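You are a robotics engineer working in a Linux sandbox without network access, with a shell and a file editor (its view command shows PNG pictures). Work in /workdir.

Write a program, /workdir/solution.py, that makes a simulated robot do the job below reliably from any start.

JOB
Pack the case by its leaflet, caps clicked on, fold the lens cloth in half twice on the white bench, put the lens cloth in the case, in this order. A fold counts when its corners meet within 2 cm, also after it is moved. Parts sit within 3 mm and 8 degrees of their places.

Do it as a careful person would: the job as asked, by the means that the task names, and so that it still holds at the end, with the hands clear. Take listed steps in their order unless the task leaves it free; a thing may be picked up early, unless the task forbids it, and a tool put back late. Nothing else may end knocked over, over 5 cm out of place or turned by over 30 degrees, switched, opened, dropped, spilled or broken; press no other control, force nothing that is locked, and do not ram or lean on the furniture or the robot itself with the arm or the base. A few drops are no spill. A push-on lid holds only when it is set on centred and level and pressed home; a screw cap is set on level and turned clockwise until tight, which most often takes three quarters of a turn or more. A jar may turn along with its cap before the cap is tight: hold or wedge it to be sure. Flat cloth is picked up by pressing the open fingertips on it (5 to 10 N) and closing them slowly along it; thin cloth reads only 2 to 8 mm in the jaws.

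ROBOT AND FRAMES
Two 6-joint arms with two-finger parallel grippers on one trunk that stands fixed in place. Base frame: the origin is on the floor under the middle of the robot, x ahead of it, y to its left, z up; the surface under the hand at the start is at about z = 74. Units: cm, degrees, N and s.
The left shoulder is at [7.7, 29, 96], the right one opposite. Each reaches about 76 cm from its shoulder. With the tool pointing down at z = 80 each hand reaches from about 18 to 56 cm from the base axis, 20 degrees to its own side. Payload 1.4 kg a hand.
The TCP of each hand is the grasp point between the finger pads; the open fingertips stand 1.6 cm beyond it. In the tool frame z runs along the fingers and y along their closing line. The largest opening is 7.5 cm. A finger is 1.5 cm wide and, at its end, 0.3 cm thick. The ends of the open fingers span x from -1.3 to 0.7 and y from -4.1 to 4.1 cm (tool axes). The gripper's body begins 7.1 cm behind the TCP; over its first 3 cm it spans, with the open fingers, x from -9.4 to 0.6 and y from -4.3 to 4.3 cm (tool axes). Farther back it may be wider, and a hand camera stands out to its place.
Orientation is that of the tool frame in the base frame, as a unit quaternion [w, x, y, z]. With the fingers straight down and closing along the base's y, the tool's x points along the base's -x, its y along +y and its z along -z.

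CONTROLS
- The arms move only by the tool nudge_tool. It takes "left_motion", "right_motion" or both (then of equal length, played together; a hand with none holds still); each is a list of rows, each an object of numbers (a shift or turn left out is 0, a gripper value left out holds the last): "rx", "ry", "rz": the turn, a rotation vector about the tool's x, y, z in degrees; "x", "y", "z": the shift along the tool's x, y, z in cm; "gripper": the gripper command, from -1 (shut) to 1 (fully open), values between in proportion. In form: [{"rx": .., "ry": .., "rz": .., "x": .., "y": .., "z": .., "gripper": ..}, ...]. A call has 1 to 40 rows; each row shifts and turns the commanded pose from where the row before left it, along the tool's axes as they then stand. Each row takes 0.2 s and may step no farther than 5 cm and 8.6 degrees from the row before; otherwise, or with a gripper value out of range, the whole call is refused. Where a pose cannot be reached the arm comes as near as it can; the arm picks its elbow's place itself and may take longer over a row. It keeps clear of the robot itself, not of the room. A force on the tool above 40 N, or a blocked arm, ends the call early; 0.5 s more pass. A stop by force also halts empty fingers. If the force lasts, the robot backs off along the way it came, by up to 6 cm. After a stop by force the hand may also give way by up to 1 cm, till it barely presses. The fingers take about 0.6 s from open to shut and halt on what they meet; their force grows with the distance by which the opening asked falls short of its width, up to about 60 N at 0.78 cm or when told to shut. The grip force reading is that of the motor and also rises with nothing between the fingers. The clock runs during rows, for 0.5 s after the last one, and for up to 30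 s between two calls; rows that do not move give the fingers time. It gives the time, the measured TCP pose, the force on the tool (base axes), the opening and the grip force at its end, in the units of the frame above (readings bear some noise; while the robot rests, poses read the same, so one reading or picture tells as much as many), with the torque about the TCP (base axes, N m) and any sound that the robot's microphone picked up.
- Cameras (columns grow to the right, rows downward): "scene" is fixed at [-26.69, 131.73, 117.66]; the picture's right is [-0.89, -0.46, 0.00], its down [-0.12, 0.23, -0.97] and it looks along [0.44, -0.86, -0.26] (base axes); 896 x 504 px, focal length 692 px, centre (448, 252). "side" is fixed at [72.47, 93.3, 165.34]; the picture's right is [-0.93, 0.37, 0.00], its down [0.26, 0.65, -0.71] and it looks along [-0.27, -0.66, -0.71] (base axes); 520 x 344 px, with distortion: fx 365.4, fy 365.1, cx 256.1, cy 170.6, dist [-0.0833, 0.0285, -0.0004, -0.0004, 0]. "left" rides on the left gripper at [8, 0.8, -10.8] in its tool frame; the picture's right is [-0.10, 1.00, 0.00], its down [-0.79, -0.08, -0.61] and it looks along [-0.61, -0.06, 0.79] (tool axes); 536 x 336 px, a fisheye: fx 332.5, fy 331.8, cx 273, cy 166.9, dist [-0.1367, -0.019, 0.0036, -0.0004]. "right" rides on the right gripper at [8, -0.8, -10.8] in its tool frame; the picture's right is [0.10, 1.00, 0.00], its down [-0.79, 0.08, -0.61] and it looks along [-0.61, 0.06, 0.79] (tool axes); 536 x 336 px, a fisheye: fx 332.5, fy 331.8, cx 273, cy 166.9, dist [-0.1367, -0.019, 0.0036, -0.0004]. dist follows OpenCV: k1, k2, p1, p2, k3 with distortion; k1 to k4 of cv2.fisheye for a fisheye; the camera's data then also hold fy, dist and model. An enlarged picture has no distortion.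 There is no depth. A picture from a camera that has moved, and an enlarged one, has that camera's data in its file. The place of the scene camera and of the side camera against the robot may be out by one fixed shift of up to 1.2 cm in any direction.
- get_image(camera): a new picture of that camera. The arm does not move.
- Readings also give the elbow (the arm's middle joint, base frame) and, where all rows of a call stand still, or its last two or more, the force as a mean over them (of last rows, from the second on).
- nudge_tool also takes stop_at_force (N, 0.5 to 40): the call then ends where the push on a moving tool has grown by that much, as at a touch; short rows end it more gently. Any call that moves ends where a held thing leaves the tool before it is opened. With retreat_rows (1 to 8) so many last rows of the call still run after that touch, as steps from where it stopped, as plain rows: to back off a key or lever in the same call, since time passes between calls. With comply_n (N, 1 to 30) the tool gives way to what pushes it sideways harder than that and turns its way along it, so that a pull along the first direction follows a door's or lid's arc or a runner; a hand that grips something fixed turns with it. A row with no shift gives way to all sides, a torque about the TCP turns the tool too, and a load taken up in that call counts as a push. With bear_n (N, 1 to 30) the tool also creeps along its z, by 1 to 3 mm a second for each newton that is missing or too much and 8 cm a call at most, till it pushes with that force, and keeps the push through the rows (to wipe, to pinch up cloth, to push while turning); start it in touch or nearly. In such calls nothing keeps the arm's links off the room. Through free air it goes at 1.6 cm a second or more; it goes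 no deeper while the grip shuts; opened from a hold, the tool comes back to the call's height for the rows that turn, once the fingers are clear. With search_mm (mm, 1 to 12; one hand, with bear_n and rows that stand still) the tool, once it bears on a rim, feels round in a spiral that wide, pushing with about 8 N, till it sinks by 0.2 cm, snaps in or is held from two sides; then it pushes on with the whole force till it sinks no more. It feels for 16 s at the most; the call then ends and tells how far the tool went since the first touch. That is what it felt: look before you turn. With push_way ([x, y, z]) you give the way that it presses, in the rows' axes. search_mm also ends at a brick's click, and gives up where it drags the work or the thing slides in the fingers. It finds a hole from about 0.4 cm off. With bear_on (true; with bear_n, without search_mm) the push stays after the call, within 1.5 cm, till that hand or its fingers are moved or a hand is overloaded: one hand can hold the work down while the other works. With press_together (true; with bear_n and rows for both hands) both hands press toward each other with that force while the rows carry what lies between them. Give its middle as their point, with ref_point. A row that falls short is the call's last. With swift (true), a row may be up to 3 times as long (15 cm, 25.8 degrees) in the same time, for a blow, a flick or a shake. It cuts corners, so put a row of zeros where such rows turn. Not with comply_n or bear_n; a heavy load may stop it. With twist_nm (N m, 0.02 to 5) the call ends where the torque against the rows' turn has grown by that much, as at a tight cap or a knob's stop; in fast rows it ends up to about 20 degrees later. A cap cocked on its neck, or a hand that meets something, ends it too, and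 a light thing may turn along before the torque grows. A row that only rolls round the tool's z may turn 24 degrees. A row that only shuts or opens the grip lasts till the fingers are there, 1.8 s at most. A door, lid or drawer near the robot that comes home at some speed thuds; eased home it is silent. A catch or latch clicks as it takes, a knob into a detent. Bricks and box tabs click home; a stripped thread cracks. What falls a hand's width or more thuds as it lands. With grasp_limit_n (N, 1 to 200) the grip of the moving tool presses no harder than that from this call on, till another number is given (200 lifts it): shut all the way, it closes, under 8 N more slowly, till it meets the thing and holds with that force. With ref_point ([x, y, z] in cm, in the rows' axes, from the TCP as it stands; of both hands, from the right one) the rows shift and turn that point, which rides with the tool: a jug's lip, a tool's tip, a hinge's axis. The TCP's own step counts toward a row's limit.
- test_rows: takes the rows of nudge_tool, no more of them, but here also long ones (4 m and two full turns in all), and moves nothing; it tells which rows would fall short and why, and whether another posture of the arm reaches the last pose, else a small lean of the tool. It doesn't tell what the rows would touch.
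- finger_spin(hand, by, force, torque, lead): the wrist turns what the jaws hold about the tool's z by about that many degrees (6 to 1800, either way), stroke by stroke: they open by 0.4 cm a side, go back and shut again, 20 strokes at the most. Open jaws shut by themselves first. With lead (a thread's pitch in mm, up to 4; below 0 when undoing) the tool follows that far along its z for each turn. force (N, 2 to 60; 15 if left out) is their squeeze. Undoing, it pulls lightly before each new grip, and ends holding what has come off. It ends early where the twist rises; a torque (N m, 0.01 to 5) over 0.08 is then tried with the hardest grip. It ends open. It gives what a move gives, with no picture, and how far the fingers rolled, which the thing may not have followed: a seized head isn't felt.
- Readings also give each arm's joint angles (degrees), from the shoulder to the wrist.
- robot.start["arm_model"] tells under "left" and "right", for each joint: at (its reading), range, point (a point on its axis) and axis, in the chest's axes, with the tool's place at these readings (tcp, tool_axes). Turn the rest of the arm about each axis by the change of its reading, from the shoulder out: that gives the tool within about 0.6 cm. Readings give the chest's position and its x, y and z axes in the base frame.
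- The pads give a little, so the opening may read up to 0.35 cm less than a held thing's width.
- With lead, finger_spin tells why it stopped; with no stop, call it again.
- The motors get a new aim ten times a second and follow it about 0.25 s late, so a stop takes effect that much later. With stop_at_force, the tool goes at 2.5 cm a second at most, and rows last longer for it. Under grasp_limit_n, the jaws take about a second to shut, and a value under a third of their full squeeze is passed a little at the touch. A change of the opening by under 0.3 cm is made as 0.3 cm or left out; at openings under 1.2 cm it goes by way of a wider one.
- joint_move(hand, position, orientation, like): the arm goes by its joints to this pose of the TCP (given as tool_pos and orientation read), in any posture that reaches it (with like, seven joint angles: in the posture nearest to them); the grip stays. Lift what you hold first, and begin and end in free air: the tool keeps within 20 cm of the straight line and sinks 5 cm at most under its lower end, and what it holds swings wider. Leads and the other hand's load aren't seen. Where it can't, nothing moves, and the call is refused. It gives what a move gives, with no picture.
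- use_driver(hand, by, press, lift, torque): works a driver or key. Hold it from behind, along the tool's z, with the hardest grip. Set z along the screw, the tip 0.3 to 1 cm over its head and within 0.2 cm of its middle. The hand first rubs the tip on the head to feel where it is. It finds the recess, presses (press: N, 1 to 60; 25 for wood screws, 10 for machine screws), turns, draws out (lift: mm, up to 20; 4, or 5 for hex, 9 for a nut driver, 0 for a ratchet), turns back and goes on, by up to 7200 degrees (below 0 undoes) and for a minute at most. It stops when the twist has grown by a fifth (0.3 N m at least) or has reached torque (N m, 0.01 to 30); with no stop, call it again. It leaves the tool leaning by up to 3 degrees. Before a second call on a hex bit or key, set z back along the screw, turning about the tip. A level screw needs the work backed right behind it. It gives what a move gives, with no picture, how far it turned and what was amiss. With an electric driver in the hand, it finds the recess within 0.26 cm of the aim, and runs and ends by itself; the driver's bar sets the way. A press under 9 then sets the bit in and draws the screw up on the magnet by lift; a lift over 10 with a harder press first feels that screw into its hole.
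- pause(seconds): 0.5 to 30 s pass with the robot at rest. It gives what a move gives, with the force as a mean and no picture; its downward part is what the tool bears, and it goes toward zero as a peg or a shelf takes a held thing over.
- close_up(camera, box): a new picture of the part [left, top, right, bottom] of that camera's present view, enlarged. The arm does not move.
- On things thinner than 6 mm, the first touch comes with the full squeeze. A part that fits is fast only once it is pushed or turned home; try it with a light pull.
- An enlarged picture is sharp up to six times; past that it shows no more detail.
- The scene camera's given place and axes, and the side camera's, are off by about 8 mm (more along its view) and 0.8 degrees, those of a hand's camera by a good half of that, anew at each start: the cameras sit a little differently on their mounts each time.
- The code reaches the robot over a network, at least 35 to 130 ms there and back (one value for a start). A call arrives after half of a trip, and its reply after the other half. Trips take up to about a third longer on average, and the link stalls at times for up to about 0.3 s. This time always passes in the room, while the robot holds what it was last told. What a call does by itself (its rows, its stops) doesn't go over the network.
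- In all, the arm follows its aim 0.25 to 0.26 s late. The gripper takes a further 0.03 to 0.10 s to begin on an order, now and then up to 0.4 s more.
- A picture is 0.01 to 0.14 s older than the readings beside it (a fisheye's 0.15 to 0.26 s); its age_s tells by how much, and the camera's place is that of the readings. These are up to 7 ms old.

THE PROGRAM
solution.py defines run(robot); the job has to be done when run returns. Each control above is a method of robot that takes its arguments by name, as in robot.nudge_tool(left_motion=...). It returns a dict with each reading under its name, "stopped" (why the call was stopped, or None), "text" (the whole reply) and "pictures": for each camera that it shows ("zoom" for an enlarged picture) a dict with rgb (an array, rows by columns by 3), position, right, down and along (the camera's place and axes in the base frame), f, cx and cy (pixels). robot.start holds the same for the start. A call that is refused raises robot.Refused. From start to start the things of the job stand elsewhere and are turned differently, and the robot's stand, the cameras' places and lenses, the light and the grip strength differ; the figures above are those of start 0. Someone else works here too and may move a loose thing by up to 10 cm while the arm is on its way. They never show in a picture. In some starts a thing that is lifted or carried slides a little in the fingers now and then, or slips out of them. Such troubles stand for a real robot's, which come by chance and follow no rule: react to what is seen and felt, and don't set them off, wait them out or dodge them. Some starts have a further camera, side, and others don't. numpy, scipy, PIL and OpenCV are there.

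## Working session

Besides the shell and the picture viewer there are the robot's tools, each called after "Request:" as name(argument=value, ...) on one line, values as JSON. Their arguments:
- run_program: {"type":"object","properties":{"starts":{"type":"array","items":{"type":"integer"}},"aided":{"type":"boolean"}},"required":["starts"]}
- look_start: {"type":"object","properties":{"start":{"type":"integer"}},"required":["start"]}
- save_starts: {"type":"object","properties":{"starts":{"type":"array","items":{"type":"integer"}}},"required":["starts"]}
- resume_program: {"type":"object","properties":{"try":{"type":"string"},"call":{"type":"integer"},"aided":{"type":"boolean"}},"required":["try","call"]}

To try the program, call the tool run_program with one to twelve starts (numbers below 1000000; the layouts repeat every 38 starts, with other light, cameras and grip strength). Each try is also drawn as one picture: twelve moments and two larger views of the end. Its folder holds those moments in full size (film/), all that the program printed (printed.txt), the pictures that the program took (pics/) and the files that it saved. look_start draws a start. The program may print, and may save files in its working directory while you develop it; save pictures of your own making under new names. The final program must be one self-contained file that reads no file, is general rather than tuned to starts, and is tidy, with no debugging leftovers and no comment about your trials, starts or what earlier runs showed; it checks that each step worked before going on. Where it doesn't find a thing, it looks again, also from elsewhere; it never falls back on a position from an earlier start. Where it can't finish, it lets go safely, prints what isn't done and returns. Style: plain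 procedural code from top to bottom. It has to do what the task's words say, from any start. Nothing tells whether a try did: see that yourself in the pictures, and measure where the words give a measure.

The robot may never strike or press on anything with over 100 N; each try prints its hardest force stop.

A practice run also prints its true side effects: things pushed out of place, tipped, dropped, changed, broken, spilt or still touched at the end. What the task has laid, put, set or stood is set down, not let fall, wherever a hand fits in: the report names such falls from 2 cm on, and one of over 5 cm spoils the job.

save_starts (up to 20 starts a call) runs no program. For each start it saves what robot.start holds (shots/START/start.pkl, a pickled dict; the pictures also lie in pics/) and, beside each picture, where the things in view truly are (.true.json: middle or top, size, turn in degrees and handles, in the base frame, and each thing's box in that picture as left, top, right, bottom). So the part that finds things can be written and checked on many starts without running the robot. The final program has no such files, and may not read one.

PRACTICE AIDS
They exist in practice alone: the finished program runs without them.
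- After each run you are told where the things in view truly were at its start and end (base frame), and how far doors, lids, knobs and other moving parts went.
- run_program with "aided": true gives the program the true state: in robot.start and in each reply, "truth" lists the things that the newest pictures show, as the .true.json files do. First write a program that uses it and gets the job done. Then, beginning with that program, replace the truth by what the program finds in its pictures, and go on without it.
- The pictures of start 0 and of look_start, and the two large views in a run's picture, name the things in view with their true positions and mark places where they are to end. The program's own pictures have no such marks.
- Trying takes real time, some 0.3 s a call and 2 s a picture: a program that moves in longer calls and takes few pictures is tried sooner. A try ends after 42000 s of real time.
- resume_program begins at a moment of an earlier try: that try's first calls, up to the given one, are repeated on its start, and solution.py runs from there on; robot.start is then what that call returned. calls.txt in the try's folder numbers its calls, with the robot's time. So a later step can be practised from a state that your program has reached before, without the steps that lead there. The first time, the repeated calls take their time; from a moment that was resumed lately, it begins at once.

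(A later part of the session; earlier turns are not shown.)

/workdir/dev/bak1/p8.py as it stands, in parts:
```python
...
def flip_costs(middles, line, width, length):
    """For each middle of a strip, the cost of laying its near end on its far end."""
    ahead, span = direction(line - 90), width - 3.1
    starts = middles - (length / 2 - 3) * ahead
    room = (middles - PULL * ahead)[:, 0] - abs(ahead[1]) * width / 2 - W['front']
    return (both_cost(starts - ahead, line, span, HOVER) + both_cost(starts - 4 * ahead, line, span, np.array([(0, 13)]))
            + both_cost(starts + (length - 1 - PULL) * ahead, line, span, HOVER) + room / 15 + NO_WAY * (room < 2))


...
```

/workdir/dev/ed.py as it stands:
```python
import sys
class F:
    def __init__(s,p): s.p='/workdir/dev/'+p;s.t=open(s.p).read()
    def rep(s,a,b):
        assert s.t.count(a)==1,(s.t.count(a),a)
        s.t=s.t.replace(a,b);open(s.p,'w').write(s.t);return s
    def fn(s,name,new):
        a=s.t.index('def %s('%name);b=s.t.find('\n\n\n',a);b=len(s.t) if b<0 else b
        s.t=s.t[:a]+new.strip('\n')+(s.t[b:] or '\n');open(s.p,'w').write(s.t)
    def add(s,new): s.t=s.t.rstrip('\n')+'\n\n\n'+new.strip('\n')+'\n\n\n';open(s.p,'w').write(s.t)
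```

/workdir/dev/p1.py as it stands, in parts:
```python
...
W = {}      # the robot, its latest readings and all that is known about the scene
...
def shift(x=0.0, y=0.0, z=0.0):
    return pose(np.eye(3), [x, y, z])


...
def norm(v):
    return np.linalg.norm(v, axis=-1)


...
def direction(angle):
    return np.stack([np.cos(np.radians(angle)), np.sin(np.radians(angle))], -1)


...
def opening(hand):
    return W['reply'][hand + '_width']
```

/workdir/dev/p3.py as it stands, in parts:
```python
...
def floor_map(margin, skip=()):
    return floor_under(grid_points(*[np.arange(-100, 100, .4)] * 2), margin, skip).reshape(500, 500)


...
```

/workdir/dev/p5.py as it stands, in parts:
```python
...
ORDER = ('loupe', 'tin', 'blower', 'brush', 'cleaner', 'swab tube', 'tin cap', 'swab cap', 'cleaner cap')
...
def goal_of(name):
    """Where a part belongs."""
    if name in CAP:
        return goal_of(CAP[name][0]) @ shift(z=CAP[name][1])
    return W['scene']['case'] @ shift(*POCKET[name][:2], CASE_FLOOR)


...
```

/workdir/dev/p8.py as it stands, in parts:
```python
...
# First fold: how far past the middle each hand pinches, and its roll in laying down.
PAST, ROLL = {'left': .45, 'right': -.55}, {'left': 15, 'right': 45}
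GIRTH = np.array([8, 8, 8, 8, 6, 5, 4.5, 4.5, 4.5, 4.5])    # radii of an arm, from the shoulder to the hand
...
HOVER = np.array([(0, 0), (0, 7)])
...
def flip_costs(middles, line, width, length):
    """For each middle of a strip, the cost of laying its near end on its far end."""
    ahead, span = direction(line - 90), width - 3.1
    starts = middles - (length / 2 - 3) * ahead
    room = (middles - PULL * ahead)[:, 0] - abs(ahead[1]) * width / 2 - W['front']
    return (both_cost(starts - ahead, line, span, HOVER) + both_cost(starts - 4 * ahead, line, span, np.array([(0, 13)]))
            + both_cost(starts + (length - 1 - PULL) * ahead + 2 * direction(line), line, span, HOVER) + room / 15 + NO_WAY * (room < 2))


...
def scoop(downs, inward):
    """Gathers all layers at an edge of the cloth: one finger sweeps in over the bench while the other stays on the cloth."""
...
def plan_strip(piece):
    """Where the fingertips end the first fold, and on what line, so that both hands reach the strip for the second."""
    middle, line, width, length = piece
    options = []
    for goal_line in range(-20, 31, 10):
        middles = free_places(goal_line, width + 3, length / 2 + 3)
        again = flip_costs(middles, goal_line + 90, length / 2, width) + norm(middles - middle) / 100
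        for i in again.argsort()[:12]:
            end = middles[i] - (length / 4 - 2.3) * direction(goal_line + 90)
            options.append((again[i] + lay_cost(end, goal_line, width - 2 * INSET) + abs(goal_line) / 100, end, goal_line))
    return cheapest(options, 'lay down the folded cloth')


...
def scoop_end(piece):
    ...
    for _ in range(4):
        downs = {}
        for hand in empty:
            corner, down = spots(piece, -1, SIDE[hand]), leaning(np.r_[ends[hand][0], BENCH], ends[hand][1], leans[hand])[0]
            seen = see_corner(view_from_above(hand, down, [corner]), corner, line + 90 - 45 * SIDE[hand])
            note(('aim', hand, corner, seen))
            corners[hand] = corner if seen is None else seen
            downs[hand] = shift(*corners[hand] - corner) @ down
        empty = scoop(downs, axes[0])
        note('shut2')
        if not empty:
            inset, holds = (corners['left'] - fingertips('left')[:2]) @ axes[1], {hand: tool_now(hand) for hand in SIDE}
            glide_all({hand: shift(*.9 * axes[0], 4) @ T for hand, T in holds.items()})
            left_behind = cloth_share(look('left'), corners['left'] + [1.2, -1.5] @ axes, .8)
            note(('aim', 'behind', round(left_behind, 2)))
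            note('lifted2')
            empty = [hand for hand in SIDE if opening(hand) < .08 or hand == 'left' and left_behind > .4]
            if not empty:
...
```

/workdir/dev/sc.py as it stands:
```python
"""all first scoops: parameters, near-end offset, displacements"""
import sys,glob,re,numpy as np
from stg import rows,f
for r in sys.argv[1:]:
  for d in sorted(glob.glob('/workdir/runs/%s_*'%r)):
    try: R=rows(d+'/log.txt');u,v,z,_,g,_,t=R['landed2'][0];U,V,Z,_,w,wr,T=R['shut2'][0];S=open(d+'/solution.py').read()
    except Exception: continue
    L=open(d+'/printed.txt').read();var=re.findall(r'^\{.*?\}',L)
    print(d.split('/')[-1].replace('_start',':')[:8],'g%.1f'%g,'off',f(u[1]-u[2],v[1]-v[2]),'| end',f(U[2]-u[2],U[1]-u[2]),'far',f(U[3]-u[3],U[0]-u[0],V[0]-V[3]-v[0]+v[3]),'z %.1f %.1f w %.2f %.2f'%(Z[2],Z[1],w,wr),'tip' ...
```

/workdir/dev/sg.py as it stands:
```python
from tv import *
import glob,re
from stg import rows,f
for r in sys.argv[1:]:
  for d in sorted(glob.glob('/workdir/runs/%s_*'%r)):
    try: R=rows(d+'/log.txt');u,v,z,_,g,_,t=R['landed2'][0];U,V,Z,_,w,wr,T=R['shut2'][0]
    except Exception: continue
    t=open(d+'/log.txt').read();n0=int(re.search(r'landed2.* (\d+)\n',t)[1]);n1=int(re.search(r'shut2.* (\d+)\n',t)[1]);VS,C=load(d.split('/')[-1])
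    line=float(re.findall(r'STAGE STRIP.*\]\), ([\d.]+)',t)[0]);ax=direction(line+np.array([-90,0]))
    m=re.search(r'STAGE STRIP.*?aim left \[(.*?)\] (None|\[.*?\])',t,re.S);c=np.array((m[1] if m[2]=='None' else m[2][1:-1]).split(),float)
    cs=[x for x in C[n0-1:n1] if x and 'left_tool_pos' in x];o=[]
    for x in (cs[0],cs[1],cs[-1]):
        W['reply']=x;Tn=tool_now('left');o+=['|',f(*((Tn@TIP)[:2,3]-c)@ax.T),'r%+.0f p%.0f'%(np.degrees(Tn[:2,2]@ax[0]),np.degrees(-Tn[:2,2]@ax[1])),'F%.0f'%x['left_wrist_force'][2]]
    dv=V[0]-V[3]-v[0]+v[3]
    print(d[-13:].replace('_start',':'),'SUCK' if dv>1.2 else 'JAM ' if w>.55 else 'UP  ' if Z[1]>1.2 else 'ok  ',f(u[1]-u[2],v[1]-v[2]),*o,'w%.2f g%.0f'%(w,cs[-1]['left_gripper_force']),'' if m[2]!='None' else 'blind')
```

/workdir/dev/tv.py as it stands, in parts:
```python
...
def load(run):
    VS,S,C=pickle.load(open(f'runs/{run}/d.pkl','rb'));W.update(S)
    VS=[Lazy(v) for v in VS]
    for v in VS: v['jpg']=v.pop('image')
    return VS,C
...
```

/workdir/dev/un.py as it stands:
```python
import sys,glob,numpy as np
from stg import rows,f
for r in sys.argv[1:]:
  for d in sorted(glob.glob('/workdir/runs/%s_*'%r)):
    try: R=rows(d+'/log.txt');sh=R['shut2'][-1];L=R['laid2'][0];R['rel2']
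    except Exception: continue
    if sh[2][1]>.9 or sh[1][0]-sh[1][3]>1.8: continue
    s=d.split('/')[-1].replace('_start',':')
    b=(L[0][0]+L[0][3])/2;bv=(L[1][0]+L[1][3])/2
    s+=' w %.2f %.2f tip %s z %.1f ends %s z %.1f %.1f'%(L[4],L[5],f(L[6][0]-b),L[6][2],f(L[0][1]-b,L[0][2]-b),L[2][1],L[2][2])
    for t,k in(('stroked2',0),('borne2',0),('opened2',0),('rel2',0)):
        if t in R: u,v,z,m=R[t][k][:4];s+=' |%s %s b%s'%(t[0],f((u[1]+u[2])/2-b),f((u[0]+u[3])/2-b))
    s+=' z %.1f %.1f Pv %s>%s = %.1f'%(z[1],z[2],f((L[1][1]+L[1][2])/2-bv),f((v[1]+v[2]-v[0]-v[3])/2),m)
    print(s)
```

Request:
run_program(starts=[1391,1414,1417,1411,1410,1436,1429,1452,1455,1449,1448,1474], aided=true)

```text
start 1391: the program ran to its end; ended at 414 s after 153 calls; force stops 0; side effects: none; picture: runs/095_start1391/film.png
truly, at the start (base frame, cm): polish tin middle [35.1, -39.2, 75.6], turned 99.0 degrees; eye loupe middle [44.4, -17.0, 75.8], turned 0.0 degrees; lens brush middle [43.0, -9.6, 77.8], turned -24.0 degrees; dust blower middle [37.4, -20.7, 78.6], turned -95.0 degrees; swab tube middle [32.8, -27.6, 77.5], turned -59.0 degrees; lens cleaner middle [43.8, -31.3, 78.1], turned 73.0 degrees; cleaner cap middle [41.1, 3.3, 75.3], turned -56.0 degrees; swab cap middle [33.9, 7.1, 74.7], turned -25.0 degrees; polish cap middle [33.4, -12.1, 74.6], turned 20.0 degrees; lens cloth middle [51.1, 27.5, 74.0], its own corners [[40.8, 45.5, 74.1], [33.4, 18.4, 74.1], [60.6, 10.4, 74.1], [68.1, 37.5, 74.1]], 100% lying open; white bench top [64.0, 3.5, 74.0], turned -90.0 degrees; case top [58.0, -20.9, 74.5], turned -90.0 degrees; blue case middle [58.0, -14.5, 75.2], turned -90.0 degrees
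truly, at the end (base frame, cm): polish tin middle [35.1, -39.2, 75.6], turned 99.0 degrees; eye loupe middle [44.4, -17.0, 75.8], turned 0.0 degrees; lens brush middle [43.0, -9.6, 77.8], turned -24.0 degrees; dust blower middle [37.4, -20.7, 78.6], turned -95.0 degrees; swab tube middle [32.8, -27.6, 77.5], turned -59.0 degrees; lens cleaner middle [43.8, -31.3, 78.1], turned 73.0 degrees; cleaner cap middle [41.1, 3.3, 75.3], turned -56.0 degrees; swab cap middle [33.9, 7.1, 74.7], turned -25.0 degrees; polish cap middle [33.4, -12.1, 74.6], turned 20.0 degrees; lens cloth middle [47.9, 23.2, 74.2], its own corners [[62.7, 29.7, 74.2], [34.5, 30.1, 74.2], [34.1, 30.4, 74.1], [62.2, 29.1, 74.1]], 53% lying open; white bench top [64.0, 3.5, 74.0], turned -90.0 degrees; case top [58.0, -20.9, 74.5], turned -90.0 degrees
{'inl': 1.5}
fold 1 gap 0.6 -0.3 shear -0.5 -0.4 Not done: folding the cloth, putting the cloth in the case, as the cloth does not get folded.

start 1414: the program ran to its end; ended at 321 s after 135 calls; force stops 0; side effects: none; picture: runs/095_start1414/film.png
truly, at the start (base frame, cm): polish tin middle [41.1, -10.8, 75.6], turned -3.0 degrees; eye loupe middle [34.8, -17.7, 75.8], turned 104.0 degrees; lens brush middle [42.3, -1.6, 77.8], turned 65.0 degrees; dust blower middle [47.3, -39.2, 78.6], turned 63.0 degrees; swab tube middle [33.3, -25.3, 77.5], turned -130.0 degrees; lens cleaner middle [42.4, -24.7, 78.1], turned -38.0 degrees; cleaner cap middle [41.7, 9.1, 75.3], turned -91.0 degrees; swab cap middle [32.6, 3.0, 74.7], turned 162.0 degrees; polish cap middle [43.9, -18.2, 74.6], turned 85.0 degrees; lens cloth middle [54.9, 33.3, 74.0], its own corners [[37.9, 45.0, 74.1], [43.1, 17.3, 74.1], [71.0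, 22.0, 74.1], [65.9, 49.7, 74.1]], 100% lying open; white bench top [64.0, 8.5, 74.0], turned -90.0 degrees; case top [58.0, -15.9, 74.5], turned -90.0 degrees; blue case middle [58.0, -9.5, 75.2], turned -90.0 degrees
truly, at the end (base frame, cm): polish tin middle [41.1, -10.8, 75.6], turned -3.0 degrees; eye loupe middle [34.8, -17.7, 75.8], turned 104.0 degrees; lens brush middle [42.3, -1.6, 77.8], turned 65.0 degrees; dust blower middle [47.3, -39.2, 78.6], turned 63.0 degrees; swab tube middle [33.3, -25.3, 77.5], turned -130.0 degrees; lens cleaner middle [42.4, -24.7, 78.1], turned -38.0 degrees; cleaner cap middle [41.7, 9.1, 75.3], turned -91.0 degrees; swab cap middle [32.6, 3.0, 74.7], turned 162.0 degrees; polish cap middle [43.9, -18.2, 74.6], turned 85.0 degrees; lens cloth middle [45.7, 29.8, 74.0], its own corners [[32.2, 45.4, 74.1], [30.1, 17.4, 74.1], [58.3, 14.8, 74.1], [60.4, 42.8, 74.1]], 100% lying open; white bench top [64.0, 8.5, 74.0], turned -90.0 degrees; case top [58.0, -15.9, 74.5], turned -90.0 degrees
{'inl': 1.5}
Not done: folding the cloth, putting the cloth in the case, as the cloth does not get folded.

start 1417: the program ran to its end; ended at 284 s after 136 calls; force stops 0; side effects: none; picture: runs/095_start1417/film.png
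truly, at the start (base frame, cm): polish tin middle [38.0, -22.0, 75.6], turned -149.0 degrees; eye loupe middle [39.4, -46.9, 75.8], turned -65.0 degrees; lens brush middle [28.4, -19.5, 77.8], turned 173.0 degrees; dust blower middle [30.0, -39.6, 78.6], turned -156.0 degrees; swab tube middle [38.0, -32.6, 77.5], turned -173.0 degrees; lens cleaner middle [34.2, -14.1, 78.1], turned 105.0 degrees; cleaner cap middle [33.0, -5.1, 75.3], turned 153.0 degrees; swab cap middle [38.8, -6.2, 74.7], turned -56.0 degrees; polish cap middle [29.2, -28.3, 74.6], turned 79.0 degrees; lens cloth middle [51.2, 20.3, 74.0], its own corners [[39.4, 37.3, 74.1], [34.4, 9.7, 74.1], [62.2, 4.1, 74.1], [67.3, 31.7, 74.1]], 100% lying open; white bench top [59.0, -6.5, 74.0], turned -90.0 degrees; case top [53.0, -30.9, 74.5], turned -90.0 degrees; blue case middle [53.0, -24.5, 75.2], turned -90.0 degrees
truly, at the end (base frame, cm): polish tin middle [35.4, -27.5, 75.6], turned -148.0 degrees; eye loupe middle [39.4, -46.9, 75.8], turned -65.0 degrees; lens brush middle [28.4, -19.5, 77.8], turned 173.0 degrees; dust blower middle [30.0, -39.6, 78.6], turned -156.0 degrees; swab tube middle [38.0, -32.6, 77.5], turned -173.0 degrees; lens cleaner middle [34.2, -14.1, 78.1], turned 105.0 degrees; cleaner cap middle [33.0, -5.1, 75.3], turned 153.0 degrees; swab cap middle [38.8, -6.2, 74.7], turned -56.0 degrees; polish cap middle [29.2, -28.3, 74.6], turned 79.0 degrees; lens cloth middle [39.8, 16.1, 74.6], its own corners [[42.7, 25.0, 74.1], [45.8, 23.3, 74.9], [43.2, 24.8, 74.8], [43.8, 23.9, 74.1]], 27% lying open; white bench top [59.0, -6.5, 74.0], turned -90.0 degrees; case top [53.0, -30.9, 74.5], turned -90.0 degrees; lamp hood middle [47.5, 73.0, 76.8], turned -90.0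 degrees; spot lens middle [37.5, 76.5, 74.5], turned -90.0 degrees
{'inl': 1.5}
fold 1 gap 0.9 -2.2 shear 0.4 0.5 rel2 3.6/3.5

start 1411: the program ran to its end; ended at 349 s after 164 calls; force stops 0; side effects: none; picture: runs/095_start1411/film.png
truly, at the start (base frame, cm): polish tin middle [38.4, -30.8, 75.6], turned 38.0 degrees; eye loupe middle [37.1, -14.2, 75.8], turned -1.0 degrees; lens brush middle [30.1, -13.9, 77.8], turned -83.0 degrees; dust blower middle [44.8, -44.4, 78.6], turned 178.0 degrees; swab tube middle [28.4, -23.6, 77.5], turned 72.0 degrees; lens cleaner middle [37.7, -4.5, 78.1], turned 145.0 degrees; cleaner cap middle [31.8, 7.7, 75.3], turned 27.0 degrees; swab cap middle [33.0, 2.2, 74.7], turned 22.0 degrees; polish cap middle [36.9, -22.5, 74.6], turned -29.0 degrees; lens cloth middle [47.9, 27.9, 74.0], its own corners [[32.5, 41.6, 74.1], [34.2, 13.5, 74.1], [62.5, 14.7, 74.1], [60.8, 42.8, 74.1]], 100% lying open; white bench top [59.0, 3.5, 74.0], turned -90.0 degrees; case top [53.0, -20.9, 74.5], turned -90.0 degrees; blue case middle [53.0, -14.5, 75.2], turned -90.0 degrees
truly, at the end (base frame, cm): polish tin middle [38.4, -30.8, 75.6], turned 38.0 degrees; eye loupe middle [37.1, -14.2, 75.8], turned -1.0 degrees; lens brush middle [30.1, -13.9, 77.8], turned -83.0 degrees; dust blower middle [44.8, -44.4, 78.6], turned 178.0 degrees; swab tube middle [28.4, -23.6, 77.5], turned 72.0 degrees; lens cleaner middle [37.7, -4.5, 78.1], turned 145.0 degrees; cleaner cap middle [31.8, 7.7, 75.3], turned 27.0 degrees; swab cap middle [33.0, 2.2, 74.7], turned 22.0 degrees; polish cap middle [36.9, -22.5, 74.6], turned -29.0 degrees; lens cloth middle [41.9, 24.0, 74.4], its own corners [[47.8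, 32.0, 74.2], [47.1, 31.3, 74.3], [46.7, 31.6, 74.5], [47.2, 31.6, 74.1]], 27% lying open; white bench top [59.0, 3.5, 74.0], turned -90.0 degrees; case top [53.0, -20.9, 74.5], turned -90.0 degrees
{'inl': 1.5}
fold 1 gap 0.3 -1.3 shear -0.5 -0.6 rel2 1.2/1.2

start 1410: the program ran to its end; ended at 297 s after 136 calls; force stops 0; side effects: none; picture: runs/095_start1410/film.png
truly, at the start (base frame, cm): polish tin middle [31.2, -34.3, 75.6], turned -82.0 degrees; eye loupe middle [37.9, -22.4, 75.8], turned -93.0 degrees; lens brush middle [37.7, -28.2, 77.8], turned 51.0 degrees; dust blower middle [34.0, -43.2, 78.6], turned 106.0 degrees; swab tube middle [38.0, -8.8, 77.5], turned -84.0 degrees; lens cleaner middle [29.7, -26.4, 78.1], turned -116.0 degrees; cleaner cap middle [36.3, -3.0, 75.3], turned 171.0 degrees; swab cap middle [28.4, -4.0, 74.7], turned -64.0 degrees; polish cap middle [29.4, -19.3, 74.6], turned -78.0 degrees; lens cloth middle [47.6, 25.7, 74.0], its own corners [[33.2, 40.5, 74.1], [32.8, 12.4, 74.1], [61.1, 11.4, 74.1], [61.6, 39.5, 74.1]], 100% lying open; white bench top [59.0, -1.5, 74.0], turned -90.0 degrees; case top [53.0, -25.9, 74.5], turned -90.0 degrees; blue case middle [53.0, -19.5, 75.2], turned -90.0 degrees
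truly, at the end (base frame, cm): polish tin middle [31.2, -34.3, 75.6], turned -82.0 degrees; eye loupe middle [37.9, -22.4, 75.8], turned -93.0 degrees; lens brush middle [37.7, -28.2, 77.8], turned 51.0 degrees; dust blower middle [34.0, -43.2, 78.6], turned 106.0 degrees; swab tube middle [38.0, -8.8, 77.5], turned -84.0 degrees; lens cleaner middle [29.7, -26.4, 78.1], turned -116.0 degrees; cleaner cap middle [36.3, -3.0, 75.3], turned 171.0 degrees; swab cap middle [28.4, -4.0, 74.7], turned -64.0 degrees; polish cap middle [29.4, -19.3, 74.6], turned -78.0 degrees; lens cloth middle [37.2, 18.2, 74.4], its own corners [[40.8, 27.2, 74.2], [41.8, 26.3, 75.1], [40.6, 26.6, 75.0], [40.8, 26.2, 74.1]], 27% lying open; white bench top [59.0, -1.5, 74.0], turned -90.0 degrees; case top [53.0, -25.9, 74.5], turned -90.0 degrees; lamp hood middle [47.5, 78.0, 76.8], turned -90.0 degrees
{'inl': 1.5}
fold 1 gap 0.9 -0.1 shear -0.2 -0.3 rel2 1.6/1.3

start 1436: the program ran to its end; ended at 297 s after 138 calls; force stops 0; side effects: none; picture: runs/095_start1436/film.png
truly, at the start (base frame, cm): polish tin middle [40.2, -47.1, 75.6], turned -83.0 degrees; eye loupe middle [38.0, -30.1, 75.8], turned 155.0 degrees; lens brush middle [36.6, -22.4, 77.8], turned -58.0 degrees; dust blower middle [31.2, -43.0, 78.6], turned -77.0 degrees; swab tube middle [24.5, -21.0, 77.5], turned 141.0 degrees; lens cleaner middle [35.8, -13.5, 78.1], turned 143.0 degrees; cleaner cap middle [41.7, -3.5, 75.3], turned -29.0 degrees; swab cap middle [30.8, -3.3, 74.7], turned 1.0 degrees; polish cap middle [30.8, -22.9, 74.6], turned -96.0 degrees; lens cloth middle [46.5, 15.8, 74.0], its own corners [[27.8, 24.5, 74.1], [37.6, -1.7, 74.1], [64.3, 7.4, 74.1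], [54.6, 33.8, 74.1]], 100% lying open; white bench top [59.0, -6.5, 74.0], turned -90.0 degrees; case top [53.0, -30.9, 74.5], turned -90.0 degrees; blue case middle [53.0, -24.5, 75.2], turned -90.0 degrees
truly, at the end (base frame, cm): polish tin middle [40.2, -47.1, 75.6], turned -83.0 degrees; eye loupe middle [38.0, -30.1, 75.8], turned 155.0 degrees; lens brush middle [36.6, -22.4, 77.8], turned -58.0 degrees; dust blower middle [31.2, -43.0, 78.6], turned -77.0 degrees; swab tube middle [24.5, -21.0, 77.5], turned 141.0 degrees; lens cleaner middle [35.8, -13.5, 78.1], turned 143.0 degrees; cleaner cap middle [41.7, -3.5, 75.3], turned -29.0 degrees; swab cap middle [30.8, -3.3, 74.7], turned 1.0 degrees; polish cap middle [30.8, -22.9, 74.6], turned -96.0 degrees; lens cloth middle [40.4, 12.5, 74.5], its own corners [[46.2, 21.1, 74.1], [46.7, 20.7, 74.6], [38.0, 9.0, 74.5], [44.8, 20.3, 74.1]], 28% lying open; white bench top [59.0, -6.5, 74.0], turned -90.0 degrees; case top [53.0, -30.9, 74.5], turned -90.0 degrees; lamp hood middle [47.5, 73.0, 76.8], turned -90.0 degrees; spot lens middle [37.5, 76.5, 74.5], turned -90.0 degrees
{'inl': 1.5}
fold 1 gap -0.9 -0.2 shear -0.8 -0.8 rel2 14.6/14.6

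start 1429: the program ran to its end; ended at 407 s after 177 calls; force stops 0; side effects: none; picture: runs/095_start1429/film.png
truly, at the start (base frame, cm): polish tin middle [35.1, -39.2, 75.6], turned 99.0 degrees; eye loupe middle [44.4, -17.0, 75.8], turned 0.0 degrees; lens brush middle [43.0, -9.6, 77.8], turned -24.0 degrees; dust blower middle [37.4, -20.7, 78.6], turned -95.0 degrees; swab tube middle [32.8, -27.6, 77.5], turned -59.0 degrees; lens cleaner middle [43.8, -31.3, 78.1], turned 73.0 degrees; cleaner cap middle [41.1, 3.3, 75.3], turned -56.0 degrees; swab cap middle [33.9, 7.1, 74.7], turned -25.0 degrees; polish cap middle [33.4, -12.1, 74.6], turned 20.0 degrees; lens cloth middle [51.1, 27.5, 74.0], its own corners [[40.8, 45.5, 74.1], [33.4, 18.4, 74.1], [60.6, 10.4, 74.1], [68.1, 37.5, 74.1]], 100% lying open; white bench top [64.0, 3.5, 74.0], turned -90.0 degrees; case top [58.0, -20.9, 74.5], turned -90.0 degrees; blue case middle [58.0, -14.5, 75.2], turned -90.0 degrees
truly, at the end (base frame, cm): polish tin middle [35.1, -39.2, 75.6], turned 99.0 degrees; eye loupe middle [44.4, -17.0, 75.8], turned 0.0 degrees; lens brush middle [43.0, -9.6, 77.8], turned -24.0 degrees; dust blower middle [37.4, -20.7, 78.6], turned -95.0 degrees; swab tube middle [32.8, -27.6, 77.5], turned -59.0 degrees; lens cleaner middle [43.8, -31.3, 78.1], turned 73.0 degrees; cleaner cap middle [41.1, 3.3, 75.3], turned -56.0 degrees; swab cap middle [33.9, 7.1, 74.7], turned -25.0 degrees; polish cap middle [33.4, -12.1, 74.6], turned 20.0 degrees; lens cloth middle [42.8, 26.6, 74.4], its own corners [[47.5, 35.9, 74.1], [46.8, 34.7, 74.2], [46.0, 35.0, 74.7], [47.5, 34.1, 74.1]], 27% lying open; white bench top [64.0, 3.5, 74.0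], turned -90.0 degrees; case top [58.0, -20.9, 74.5], turned -90.0 degrees
{'inl': 1.1}
fold 1 gap 0.9 -0.1 shear -0.9 -0.9 rel2 1.8/1.8

start 1452: the program ran to its end; ended at 432 s after 182 calls; force stops 0; side effects: none; picture: runs/095_start1452/film.png
truly, at the start (base frame, cm): polish tin middle [41.1, -10.8, 75.6], turned -3.0 degrees; eye loupe middle [34.8, -17.7, 75.8], turned 104.0 degrees; lens brush middle [42.3, -1.6, 77.8], turned 65.0 degrees; dust blower middle [47.3, -39.2, 78.6], turned 63.0 degrees; swab tube middle [33.3, -25.3, 77.5], turned -130.0 degrees; lens cleaner middle [42.4, -24.7, 78.1], turned -38.0 degrees; cleaner cap middle [41.7, 9.1, 75.3], turned -91.0 degrees; swab cap middle [32.6, 3.0, 74.7], turned 162.0 degrees; polish cap middle [43.9, -18.2, 74.6], turned 85.0 degrees; lens cloth middle [54.9, 33.3, 74.0], its own corners [[37.9, 45.0, 74.1], [43.1, 17.3, 74.1], [71.0, 22.0, 74.1], [65.9, 49.7, 74.1]], 100% lying open; white bench top [64.0, 8.5, 74.0], turned -90.0 degrees; case top [58.0, -15.9, 74.5], turned -90.0 degrees; blue case middle [58.0, -9.5, 75.2], turned -90.0 degrees
truly, at the end (base frame, cm): polish tin middle [41.1, -10.8, 75.6], turned -3.0 degrees; eye loupe middle [34.8, -17.7, 75.8], turned 104.0 degrees; lens brush middle [42.2, -1.7, 77.8], turned 65.0 degrees; dust blower middle [47.3, -39.2, 78.6], turned 63.0 degrees; swab tube middle [33.3, -25.3, 77.5], turned -130.0 degrees; lens cleaner middle [42.4, -24.7, 78.1], turned -38.0 degrees; cleaner cap middle [41.7, 9.1, 75.3], turned -91.0 degrees; swab cap middle [32.6, 3.0, 74.7], turned 162.0 degrees; polish cap middle [43.9, -18.2, 74.6], turned 85.0 degrees; lens cloth middle [45.4, 21.2, 74.5], its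 own corners [[53.8, 25.8, 74.2], [53.7, 25.4, 74.9], [53.5, 25.3, 75.1], [53.3, 25.8, 74.1]], 26% lying open; white bench top [64.0, 8.5, 74.0], turned -90.0 degrees; case top [58.0, -15.9, 74.5], turned -90.0 degrees
{'inl': 1.1}
fold 1 gap -0.0 0.1 shear -0.7 -0.7 rel2 1.1/0.6

start 1455: the program ran to its end; ended at 298 s after 142 calls; force stops 0; side effects: none; picture: runs/095_start1455/film.png
truly, at the start (base frame, cm): polish tin middle [38.0, -22.0, 75.6], turned -149.0 degrees; eye loupe middle [39.4, -46.9, 75.8], turned -65.0 degrees; lens brush middle [28.4, -19.5, 77.8], turned 173.0 degrees; dust blower middle [30.0, -39.6, 78.6], turned -156.0 degrees; swab tube middle [38.0, -32.6, 77.5], turned -173.0 degrees; lens cleaner middle [34.2, -14.1, 78.1], turned 105.0 degrees; cleaner cap middle [33.0, -5.1, 75.3], turned 153.0 degrees; swab cap middle [38.8, -6.2, 74.7], turned -56.0 degrees; polish cap middle [29.2, -28.3, 74.6], turned 79.0 degrees; lens cloth middle [51.2, 20.3, 74.0], its own corners [[39.4, 37.3, 74.1], [34.4, 9.7, 74.1], [62.2, 4.1, 74.1], [67.3, 31.7, 74.1]], 100% lying open; white bench top [59.0, -6.5, 74.0], turned -90.0 degrees; case top [53.0, -30.9, 74.5], turned -90.0 degrees; blue case middle [53.0, -24.5, 75.2], turned -90.0 degrees; leaflet middle [78.4, -24.5, 87.3], turned -92.0 degrees
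truly, at the end (base frame, cm): polish tin middle [38.0, -22.0, 75.6], turned -149.0 degrees; eye loupe middle [39.4, -46.9, 75.8], turned -65.0 degrees; lens brush middle [28.4, -19.5, 77.8], turned 173.0 degrees; dust blower middle [30.0, -39.6, 78.6], turned -156.0 degrees; swab tube middle [38.0, -32.6, 77.5], turned -173.0 degrees; lens cleaner middle [34.2, -14.1, 78.1], turned 105.0 degrees; cleaner cap middle [33.0, -5.1, 75.3], turned 153.0 degrees; swab cap middle [38.8, -6.2, 74.7], turned -56.0 degrees; polish cap middle [29.2, -28.3, 74.6], turned 79.0 degrees; lens cloth middle [41.0, 13.5, 74.4], its own corners [[45.9, 21.9, 74.2], [45.8, 21.7, 75.1], [45.4, 21.7, 75.4], [45.6, 20.9, 74.1]], 27% lying open; white bench top [59.0, -6.5, 74.0], turned -90.0 degrees; case top [53.0, -30.9, 74.5], turned -90.0 degrees; lamp hood middle [47.5, 73.0, 76.8], turned -90.0 degrees; spot lens middle [37.5, 76.5, 74.5], turned -90.0 degrees; blue case middle [53.0, -24.5, 75.2], turned -90.0 degrees
{'inl': 1.1}
fold 1 gap 0.9 -0.0 shear -0.4 -0.3 rel2 1.5/1.0

start 1449: the program ran to its end; ended at 398 s after 161 calls; force stops 0; side effects: none; picture: runs/095_start1449/film.png
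truly, at the start (base frame, cm): polish tin middle [38.4, -30.8, 75.6], turned 38.0 degrees; eye loupe middle [37.1, -14.2, 75.8], turned -1.0 degrees; lens brush middle [30.1, -13.9, 77.8], turned -83.0 degrees; dust blower middle [44.8, -44.4, 78.6], turned 178.0 degrees; swab tube middle [28.4, -23.6, 77.5], turned 72.0 degrees; lens cleaner middle [37.7, -4.5, 78.1], turned 145.0 degrees; cleaner cap middle [31.8, 7.7, 75.3], turned 27.0 degrees; swab cap middle [33.0, 2.2, 74.7], turned 22.0 degrees; polish cap middle [36.9, -22.5, 74.6], turned -29.0 degrees; lens cloth middle [47.9, 27.9, 74.0], its own corners [[32.5, 41.6, 74.1], [34.2, 13.5, 74.1], [62.5, 14.7, 74.1], [60.8, 42.8, 74.1]], 100% lying open; white bench top [59.0, 3.5, 74.0], turned -90.0 degrees; case top [53.0, -20.9, 74.5], turned -90.0 degrees; blue case middle [53.0, -14.5, 75.2], turned -90.0 degrees
truly, at the end (base frame, cm): polish tin middle [38.4, -30.8, 75.6], turned 38.0 degrees; eye loupe middle [37.1, -14.2, 75.8], turned -1.0 degrees; lens brush middle [30.1, -13.9, 77.8], turned -83.0 degrees; dust blower middle [44.8, -44.4, 78.6], turned 178.0 degrees; swab tube middle [28.4, -23.6, 77.5], turned 72.0 degrees; lens cleaner middle [37.7, -4.5, 78.1], turned 145.0 degrees; cleaner cap middle [31.8, 7.7, 75.3], turned 27.0 degrees; swab cap middle [33.0, 2.2, 74.7], turned 22.0 degrees; polish cap middle [36.9, -22.5, 74.6], turned -29.0 degrees; lens cloth middle [47.0, 24.6, 74.2], its own corners [[61.9, 31.0, 74.2], [33.7, 31.6, 74.1], [33.0, 31.5, 74.1], [61.2, 30.8, 74.1]], 54% lying open; white bench top [59.0, 3.5, 74.0], turned -90.0 degrees; case top [53.0, -20.9, 74.5], turned -90.0 degrees
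{'inl': 1.1}
fold 1 gap 0.2 0.1 shear -0.7 -0.7 Not done: folding the cloth, putting the cloth in the case, as the cloth does not get folded.

start 1448: the program ran to its end; ended at 286 s after 135 calls; force stops 0; side effects: none; picture: runs/095_start1448/film.png
truly, at the start (base frame, cm): polish tin middle [31.2, -34.3, 75.6], turned -82.0 degrees; eye loupe middle [37.9, -22.4, 75.8], turned -93.0 degrees; lens brush middle [37.7, -28.2, 77.8], turned 51.0 degrees; dust blower middle [34.0, -43.2, 78.6], turned 106.0 degrees; swab tube middle [38.0, -8.8, 77.5], turned -84.0 degrees; lens cleaner middle [29.7, -26.4, 78.1], turned -116.0 degrees; cleaner cap middle [36.3, -3.0, 75.3], turned 171.0 degrees; swab cap middle [28.4, -4.0, 74.7], turned -64.0 degrees; polish cap middle [29.4, -19.3, 74.6], turned -78.0 degrees; lens cloth middle [47.6, 25.7, 74.0], its own corners [[33.2, 40.5, 74.1], [32.8, 12.4, 74.1], [61.1, 11.4, 74.1], [61.6, 39.5, 74.1]], 100% lying open; white bench top [59.0, -1.5, 74.0], turned -90.0 degrees; case top [53.0, -25.9, 74.5], turned -90.0 degrees; blue case middle [53.0, -19.5, 75.2], turned -90.0 degrees
truly, at the end (base frame, cm): polish tin middle [31.2, -34.3, 75.6], turned -82.0 degrees; eye loupe middle [37.9, -22.4, 75.8], turned -93.0 degrees; lens brush middle [37.7, -28.2, 77.8], turned 51.0 degrees; dust blower middle [34.0, -43.2, 78.6], turned 106.0 degrees; swab tube middle [38.0, -8.8, 77.5], turned -84.0 degrees; lens cleaner middle [29.7, -26.4, 78.1], turned -116.0 degrees; cleaner cap middle [36.3, -3.0, 75.3], turned 171.0 degrees; swab cap middle [28.4, -4.0, 74.7], turned -64.0 degrees; polish cap middle [29.4, -19.3, 74.6], turned -78.0 degrees; lens cloth middle [38.0, 18.1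, 74.4], its own corners [[41.2, 27.3, 74.2], [41.3, 27.0, 75.1], [40.5, 26.7, 74.9], [40.8, 26.2, 74.1]], 27% lying open; white bench top [59.0, -1.5, 74.0], turned -90.0 degrees; case top [53.0, -25.9, 74.5], turned -90.0 degrees; lamp hood middle [47.5, 78.0, 76.8], turned -90.0 degrees
{'inl': 1.1}
fold 1 gap 0.7 -0.0 shear -0.4 -0.3 rel2 1.4/1.2

start 1474: the program ran to its end; ended at 283 s after 142 calls; force stops 0; side effects: none; picture: runs/095_start1474/film.png
truly, at the start (base frame, cm): polish tin middle [40.2, -47.1, 75.6], turned -83.0 degrees; eye loupe middle [38.0, -30.1, 75.8], turned 155.0 degrees; lens brush middle [36.6, -22.4, 77.8], turned -58.0 degrees; dust blower middle [31.2, -43.0, 78.6], turned -77.0 degrees; swab tube middle [24.5, -21.0, 77.5], turned 141.0 degrees; lens cleaner middle [35.9, -13.5, 78.1], turned 143.0 degrees; cleaner cap middle [41.7, -3.4, 75.3], turned -29.0 degrees; swab cap middle [30.8, -3.3, 74.7], turned 1.0 degrees; polish cap middle [30.8, -22.9, 74.6], turned -96.0 degrees; lens cloth middle [46.5, 15.8, 74.0], its own corners [[27.8, 24.5, 74.1], [37.6, -1.7, 74.1], [64.3, 7.4, 74.1], [54.6, 33.8, 74.1]], 100% lying open; white bench top [59.0, -6.5, 74.0], turned -90.0 degrees; case top [53.0, -30.9, 74.5], turned -90.0 degrees; blue case middle [53.0, -24.5, 75.2], turned -90.0 degrees
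truly, at the end (base frame, cm): polish tin middle [40.2, -47.1, 75.6], turned -83.0 degrees; eye loupe middle [38.0, -30.1, 75.8], turned 155.0 degrees; lens brush middle [36.6, -22.4, 77.8], turned -58.0 degrees; dust blower middle [31.2, -43.0, 78.6], turned -77.0 degrees; swab tube middle [24.5, -21.0, 77.5], turned 141.0 degrees; lens cleaner middle [35.9, -13.5, 78.1], turned 143.0 degrees; cleaner cap middle [41.7, -3.4, 75.3], turned -29.0 degrees; swab cap middle [30.8, -3.3, 74.7], turned 1.0 degrees; polish cap middle [30.8, -22.9, 74.6], turned -96.0 degrees; lens cloth middle [42.8, 14.9, 74.4], its own corners [[50.0, 21.3, 74.2], [50.0, 20.8, 74.7], [49.6, 21.3, 74.5], [49.3, 21.0, 74.1]], 27% lying open; white bench top [59.0, -6.5, 74.0], turned -90.0 degrees; case top [53.0, -30.9, 74.5], turned -90.0 degrees; lamp hood middle [47.5, 73.0, 76.8], turned -90.0 degrees
{'inl': 1.1}
fold 1 gap -0.2 -0.2 shear -0.6 -0.7 rel2 0.9/0.8
```

```bash
cd /workdir/dev; python3 sg.py 095; python3 sc.py 095;python3 un.py 095; for s in 1391 1414 1449; do grep "TROUBLE\|^cost\|^fold\|STAGE" ../runs/095_start$s/log.txt | awk '!s[$0]++' | head -12 | cut -c1-150; done; grep -A22 landed2 ../runs/095_start1436/log.txt | cut -c1-160 | head -14
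```

```text
095:1410 ok   +.3 -.1 | +1.2 -1.3 r+3 p33 F10 | +2.8 -1.4 r+1 p33 F13 | +2.9 -1.8 r+1 p33 F2 w0.25 g53 
095:1411 UP   +.5 -1.0 | +1.2 -1.4 r+3 p33 F8 | +2.4 -1.5 r+1 p33 F8 | +2.6 -1.7 r+1 p33 F1 w0.20 g16 
095:1417 ok   -.4 -2.1 | +1.5 -1.6 r+3 p33 F9 | +2.7 -1.4 r+1 p33 F8 | +2.7 -1.7 r+1 p33 F2 w0.20 g53 
095:1429 UP   +.9 -.1 | +1.0 -1.0 r+2 p33 F8 | +2.3 -1.0 r+0 p33 F9 | +1.6 -1.0 r-1 p33 F1 w0.13 g54 
095:1436 JAM  +.8 -.2 | +1.3 -1.3 r+3 p32 F11 | +2.9 -1.3 r+1 p33 F11 | +3.2 -1.7 r+1 p33 F1 w0.83 g22 
095:1448 ok   +.3 -.0 | +1.2 -.9 r+3 p32 F6 | +2.9 -.7 r+1 p32 F8 | +2.9 -1.0 r+1 p33 F0 w0.24 g58 
095:1452 ok   +.7 +.1 | +1.1 -1.2 r+11 p40 F8 | +3.0 -1.2 r+9 p40 F8 | +3.0 -1.2 r+10 p40 F1 w0.14 g57 
095:1455 ok   +.3 -.0 | +1.7 -.9 r+4 p33 F9 | +3.1 -.9 r+2 p33 F10 | +3.1 -1.2 r+1 p33 F0 w0.45 g9 
095:1474 ok   +.7 -.2 | +1.3 -.9 r+3 p33 F7 | +2.6 -1.0 r+1 p33 F8 | +2.7 -1.1 r+1 p33 F1 w0.20 g50 
095:1410 g4.7 off +.3 -.1 | end +3.0 +3.1 far -.3 -.4 -.0 z 0.3 0.6 w 0.25 0.39 tip +1.7 {'inl': 1.5}
095:1411 g4.7 off +.5 -1.0 | end +2.5 +2.4 far -.4 -.5 -.1 z 0.7 1.6 w 0.20 0.29 tip +1.4 {'inl': 1.5}
095:1417 g4.7 off -.4 -2.1 | end +2.8 +1.4 far -.5 -1.0 +.3 z 0.1 0.1 w 0.20 0.73 tip +1.2 {'inl': 1.5}
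095:1429 g4.7 off +.9 -.1 | end +1.7 +1.7 far -.2 -.6 +.2 z 0.1 1.5 w 0.13 0.27 tip +.6 {'inl': 1.1}
095:1436 g4.7 off +.8 -.2 | end +3.0 +3.0 far -.2 -.4 +.3 z 0.4 1.5 w 0.83 0.26 tip +1.9 {'inl': 1.5}
095:1448 g4.7 off +.3 -.0 | end +2.9 +3.0 far -.3 -.5 -.1 z 0.1 0.4 w 0.24 0.39 tip +1.7 {'inl': 1.1}
095:1452 g4.7 off +.7 +.1 | end +2.8 +2.9 far -.3 -.4 +.0 z 0.1 0.4 w 0.14 0.41 tip +1.9 {'inl': 1.1}
095:1455 g4.7 off +.3 -.0 | end +3.1 +3.1 far -.5 -.6 +.1 z 0.2 0.5 w 0.45 0.25 tip +1.5 {'inl': 1.1}
095:1474 g4.7 off +.7 -.2 | end +2.6 +2.7 far -.4 -.5 +.2 z 0.1 0.3 w 0.20 0.25 tip +1.3 {'inl': 1.1}
095:1410 w 0.25 0.39 tip -4.2 z 0.7 ends -3.5 -3.4 z 1.7 1.4 |s +.4 b+.0 |b +.3 b+.0 |o +.3 b+.0 |r +.2 b+.0 z 1.1 1.0 Pv -.6>-.3 = 1.6
095:1417 w 0.17 0.73 tip -3.2 z 0.8 ends -3.8 -3.2 z 0.5 1.1 |s +.8 b-.1 |b +.8 b-.1 |o +.8 b-.3 |r +.9 b-.3 z 0.9 0.8 Pv -1.0>-.6 = 3.6
095:1448 w 0.24 0.39 tip -3.8 z 0.7 ends -3.2 -3.1 z 1.5 1.2 |s +.3 b+.1 |b +.2 b+.1 |o +.3 b+.2 |r +.1 b+.1 z 1.1 0.9 Pv -.1>+.2 = 1.4
095:1452 w 0.14 0.41 tip -4.0 z 0.8 ends -3.5 -3.5 z 1.4 1.2 |s +.4 b+.0 |b +.1 b-.1 |o +.1 b-.1 |r +.1 b-.1 z 0.9 1.1 Pv -.2>-.5 = 1.1
095:1455 w 0.45 0.25 tip -3.2 z 0.6 ends -3.2 -3.2 z 1.3 0.8 |s +.1 b-.1 |b +.2 b+.1 |o +.3 b+.1 |r -.1 b+.1 z 1.1 1.4 Pv +.1>+.3 = 1.5
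095:1474 w 0.20 0.25 tip -3.0 z 0.7 ends -3.2 -3.2 z 1.4 1.2 |s +.0 b-.2 |b +.0 b-.2 |o +.1 b-.2 |r +.1 b-.2 z 0.7 0.5 Pv -.5>-.0 = 0.9
STAGE PACKED call 34 61.7 187 None
cost reach the cloth with both hands -0.4
STAGE FLAT call 40 93.7 210 (array([49.84, 27.43]), 75.57923126220703, 28.527116775512695, 28.153554916381836)
cost lay down the folded cloth 3.8
cost look at the cloth 0.7
cost look at the cloth 0.5
fold [47.25 17.26] 0 [ 0. 35.  0.] [ 0. 15.  0.]
STAGE STRIP call 77 197.5 390 (array([47.22, 23.01]), 88.8982925415039, 14.069419860839844, 28.36004638671875)
cost fold the strip 37.3
  TROUBLE <run_path>.Trouble: there is no way to fold the strip
STAGE STRIP call 83 220.3 411 (array([47.1 , 23.01]), 88.8655776977539, 14.078824043273926, 28.130523681640625)
cost fold the strip 32.7
STAGE PACKED call 34 66.2 188 None
cost reach the cloth with both hands 0.7
cost slide the cloth into reach -18.7
cost reach the cloth with both hands -0.4
STAGE FLAT call 51 123.2 248 (array([45.35, 30.54]), 86.69812774658203, 27.9766845703125, 28.375059127807617)
cost lay down the folded cloth 227.4
  TROUBLE <run_path>.Trouble: there is no way to lay down the folded cloth
STAGE FLAT call 59 144.8 269 (array([45.13, 30.15]), 85.84036254882812, 28.283065795898438, 28.446271896362305)
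cost lay down the folded cloth 227.6
STAGE FLAT call 67 166.0 289 (array([45.15, 30.09]), 85.32258605957031, 28.15198516845703, 28.31507682800293)
STAGE FLAT call 75 187.7 310 (array([45.04, 30.2 ]), 85.76361083984375, 28.24532127380371, 28.27302360534668)
STAGE FLAT call 83 209.1 330 (array([45.18, 30.09]), 85.32258605957031, 28.15198516845703, 28.335464477539062)
STAGE PACKED call 34 58.8 182 None
cost reach the cloth with both hands 0.3
cost slide the cloth into reach -17.4
cost reach the cloth with both hands 0.1
cost slide the cloth into reach -13.1
cost reach the cloth with both hands -0.8
STAGE FLAT call 65 137.5 288 (array([39.89, 25.64]), 87.1375961303711, 28.476301193237305, 28.750959396362305)
cost lay down the folded cloth 4.6
cost look at the cloth 0.7
cost look at the cloth 0.5
fold [46.75 19.11] 0 [ 0. 25.  0.] [ 0. 15.  0.]
STAGE STRIP call 101 236.0 446 (array([46.86, 25.19]), 88.40885925292969, 14.17489242553711, 28.467988967895508)
landed2 u [28.8  0.8  0.  28.1] v [-0.5 -0.2  0.   0.4] z [0.1 0.2 0.1 0.1] max 28.8 w 4.7 4.7 [ 1.  -1.  -0.2] 92
shut2   u [28.4  3.   3.  27.9] v [-0.2 -0.6 -0.4  0.4] z [0.2 1.5 0.4 0.1] max 25.5 w 0.83 0.26 [ 2.9 -1.3 -0.1] 98
aim behind 0.0
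lifted2 u [28.4  3.7  3.8 27.8] v [-0.2 -0.7 -0.5  0.4] z [0.2 5.3 4.1 0.1] max 25.3 w 0.8 0.26 [ 3.7 -1.4  3.7] 100
way2    u [15.5 -0.8 -3.5 14.4] v [ 1.7 -0.7 -9.8  1. ] z [ 0.2 11.7  2.   0.1] max 22.3 w 0.8 0.26 [-0.6 -1.5 10. ] 102
aim far [45.45 21.3 ] [45.7  21.28] 1.7
aim far [45.7  21.28] [45.84 21.45] 1.7
aim far [45.84 21.45] [45.9 21.3] 1.7
aim far [45.9 21.3] None 1.7
laid2   u [16.1 12.3  3.2 14.4] v [ 1.6  0.6 -8.8  1. ] z [0.1 2.5 1.3 0.1] max 16.6 w 0.77 0.26 [12.3 -0.2  0.7] 113
stroked2 u [16.1 16.   5.  14.4] v [ 1.8  1.2 -9.   1.1] z [0.1 0.2 0.7 0. ] max 15.4 w 3.42 3.46 [16.3 -0.  -0.4] 115
stroked2 u [16.2 15.8  5.  14.4] v [ 1.9  1.3 -9.   1.2] z [0.1 1.  0.6 0.1] max 15.6 w 3.42 3.46 [16.6 -0.1  2.3] 116
borne2  u [16.1 15.9  6.3 14.4] v [ 2.   1.4 -9.2  1.2] z [0.1 0.2 0.5 0. ] max 14.9 w 3.42 3.42 [13.1 -0.  -0.4] 120
nipped2 u [15.2 15.6  6.4 14.1] v [ 1.7  1.2 -9.   1.3] z [0.9 0.6 0.4 0. ] max 13.8 w 1.82 3.42 [12.9 -0.1 -0.4] 121
```

```bash
cd /workdir/dev; cat > e.py <<'E'
from ed import F
f=F('p8.py')
f.rep("{'left': .45, 'right': -.55}","{'left': .35, 'right': -.2}")
f.rep("inl=2.0","inl=1.1")
f.rep(" * ahead + 2 * direction(line), line, span, HOVER)"," * ahead, line, span, HOVER)")
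f.rep("""        again = flip_costs(middles, goal_line + 90, length / 2, width) + norm(middles - middle) / 100
""","""        again = norm(middles - middle) / 100 + sum(flip_costs(middles + astray * direction(goal_line + 90), goal_line + 90,
                                                              length / 2, width) for astray in (0, 2.5)) / 2
""")
f.rep("""        empty = scoop(downs, axes[0])
""","""        empty = scoop(downs, axes[0]) + ['left'] * (opening('left') > .6)      # or cloth is jammed across the fingers
""")
E
python3 e.py; cat > pf.py <<'E'
from tv import *
import time
VS,C=load('083_start500');print(W['front'],W['scene']['case'][:3,3])
case=W['scene']['case'].copy()
for cx,cy in[(48,-29.5),(48,-19.5),(48,-14.5),(48,-9.5),(53,-14.5),(53,-9.5),(58,-14.5),(58,-9.5),(63,-29.5),(63,-14.5),(63,-9.5)][int(sys.argv[1])::4]:
    W['scene']={'case':shift(cx-case[0,3],cy-case[1,3])@case}
    for n in ORDER: W['scene'][n]=goal_of(n)
    W['front']=max(cx-31.5,18);W['floor']=floor_map(2);o=[]
    note=lambda t:o.append(t) if t[0]=='cost' else 0
    try: g,l=plan_strip((np.array([45,cy+40]),90,28.2,28.2))
    except Trouble: g=l=None
    print(cx,cy,o,g,l)
E
for i in 0 1 2 3; do python3 pf.py $i & done; wait; grep -h "front" ../runs/083*/log.txt | head -3; python3 - <<'E'
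import pickle,glob
for d in sorted(glob.glob('/workdir/runs/083*')+glob.glob('/workdir/runs/095*')):
    S=pickle.load(open(d+'/d.pkl','rb'))[1];print(round(S['scene']['case'][0,3]),S['front'],end='; ')
E
```

```text
34.0 [ 62.37 -15.15  74.  ]
48 -9.5 [] None None
58 -9.5 [] [46.5  15.25] 0
34.0 [ 62.37 -15.15  74.  ]
48 -14.5 [] [41.62 19.54] 20
58 -14.5 [] [46.5  15.25] 0
63 -9.5 [] [47.5  13.25] 0
34.0 [ 62.37 -15.15  74.  ]
48 -19.5 [] [44.82 15.32] 10
53 -9.5 [] None None
63 -14.5 [] [47.5  11.25] 0
34.0 [ 62.37 -15.15  74.  ]
48 -29.5 [] [43.62  5.54] 20
53 -14.5 [] [41.12 19.54] 20
63 -29.5 [] [47.5   7.25] 0
62 34.0; 58 29.5; 58 29.75; 58 29.5; 63 34.25; 53 25.0; 48 19.75; 47 19.25; 58 29.25; 52 24.0; 53 24.5; 58 30.0; 53 24.25; 57 29.0; 53 24.75; 53 24.25; 53 24.75; 58 29.5; 53 24.5; 53 25.25; 
```

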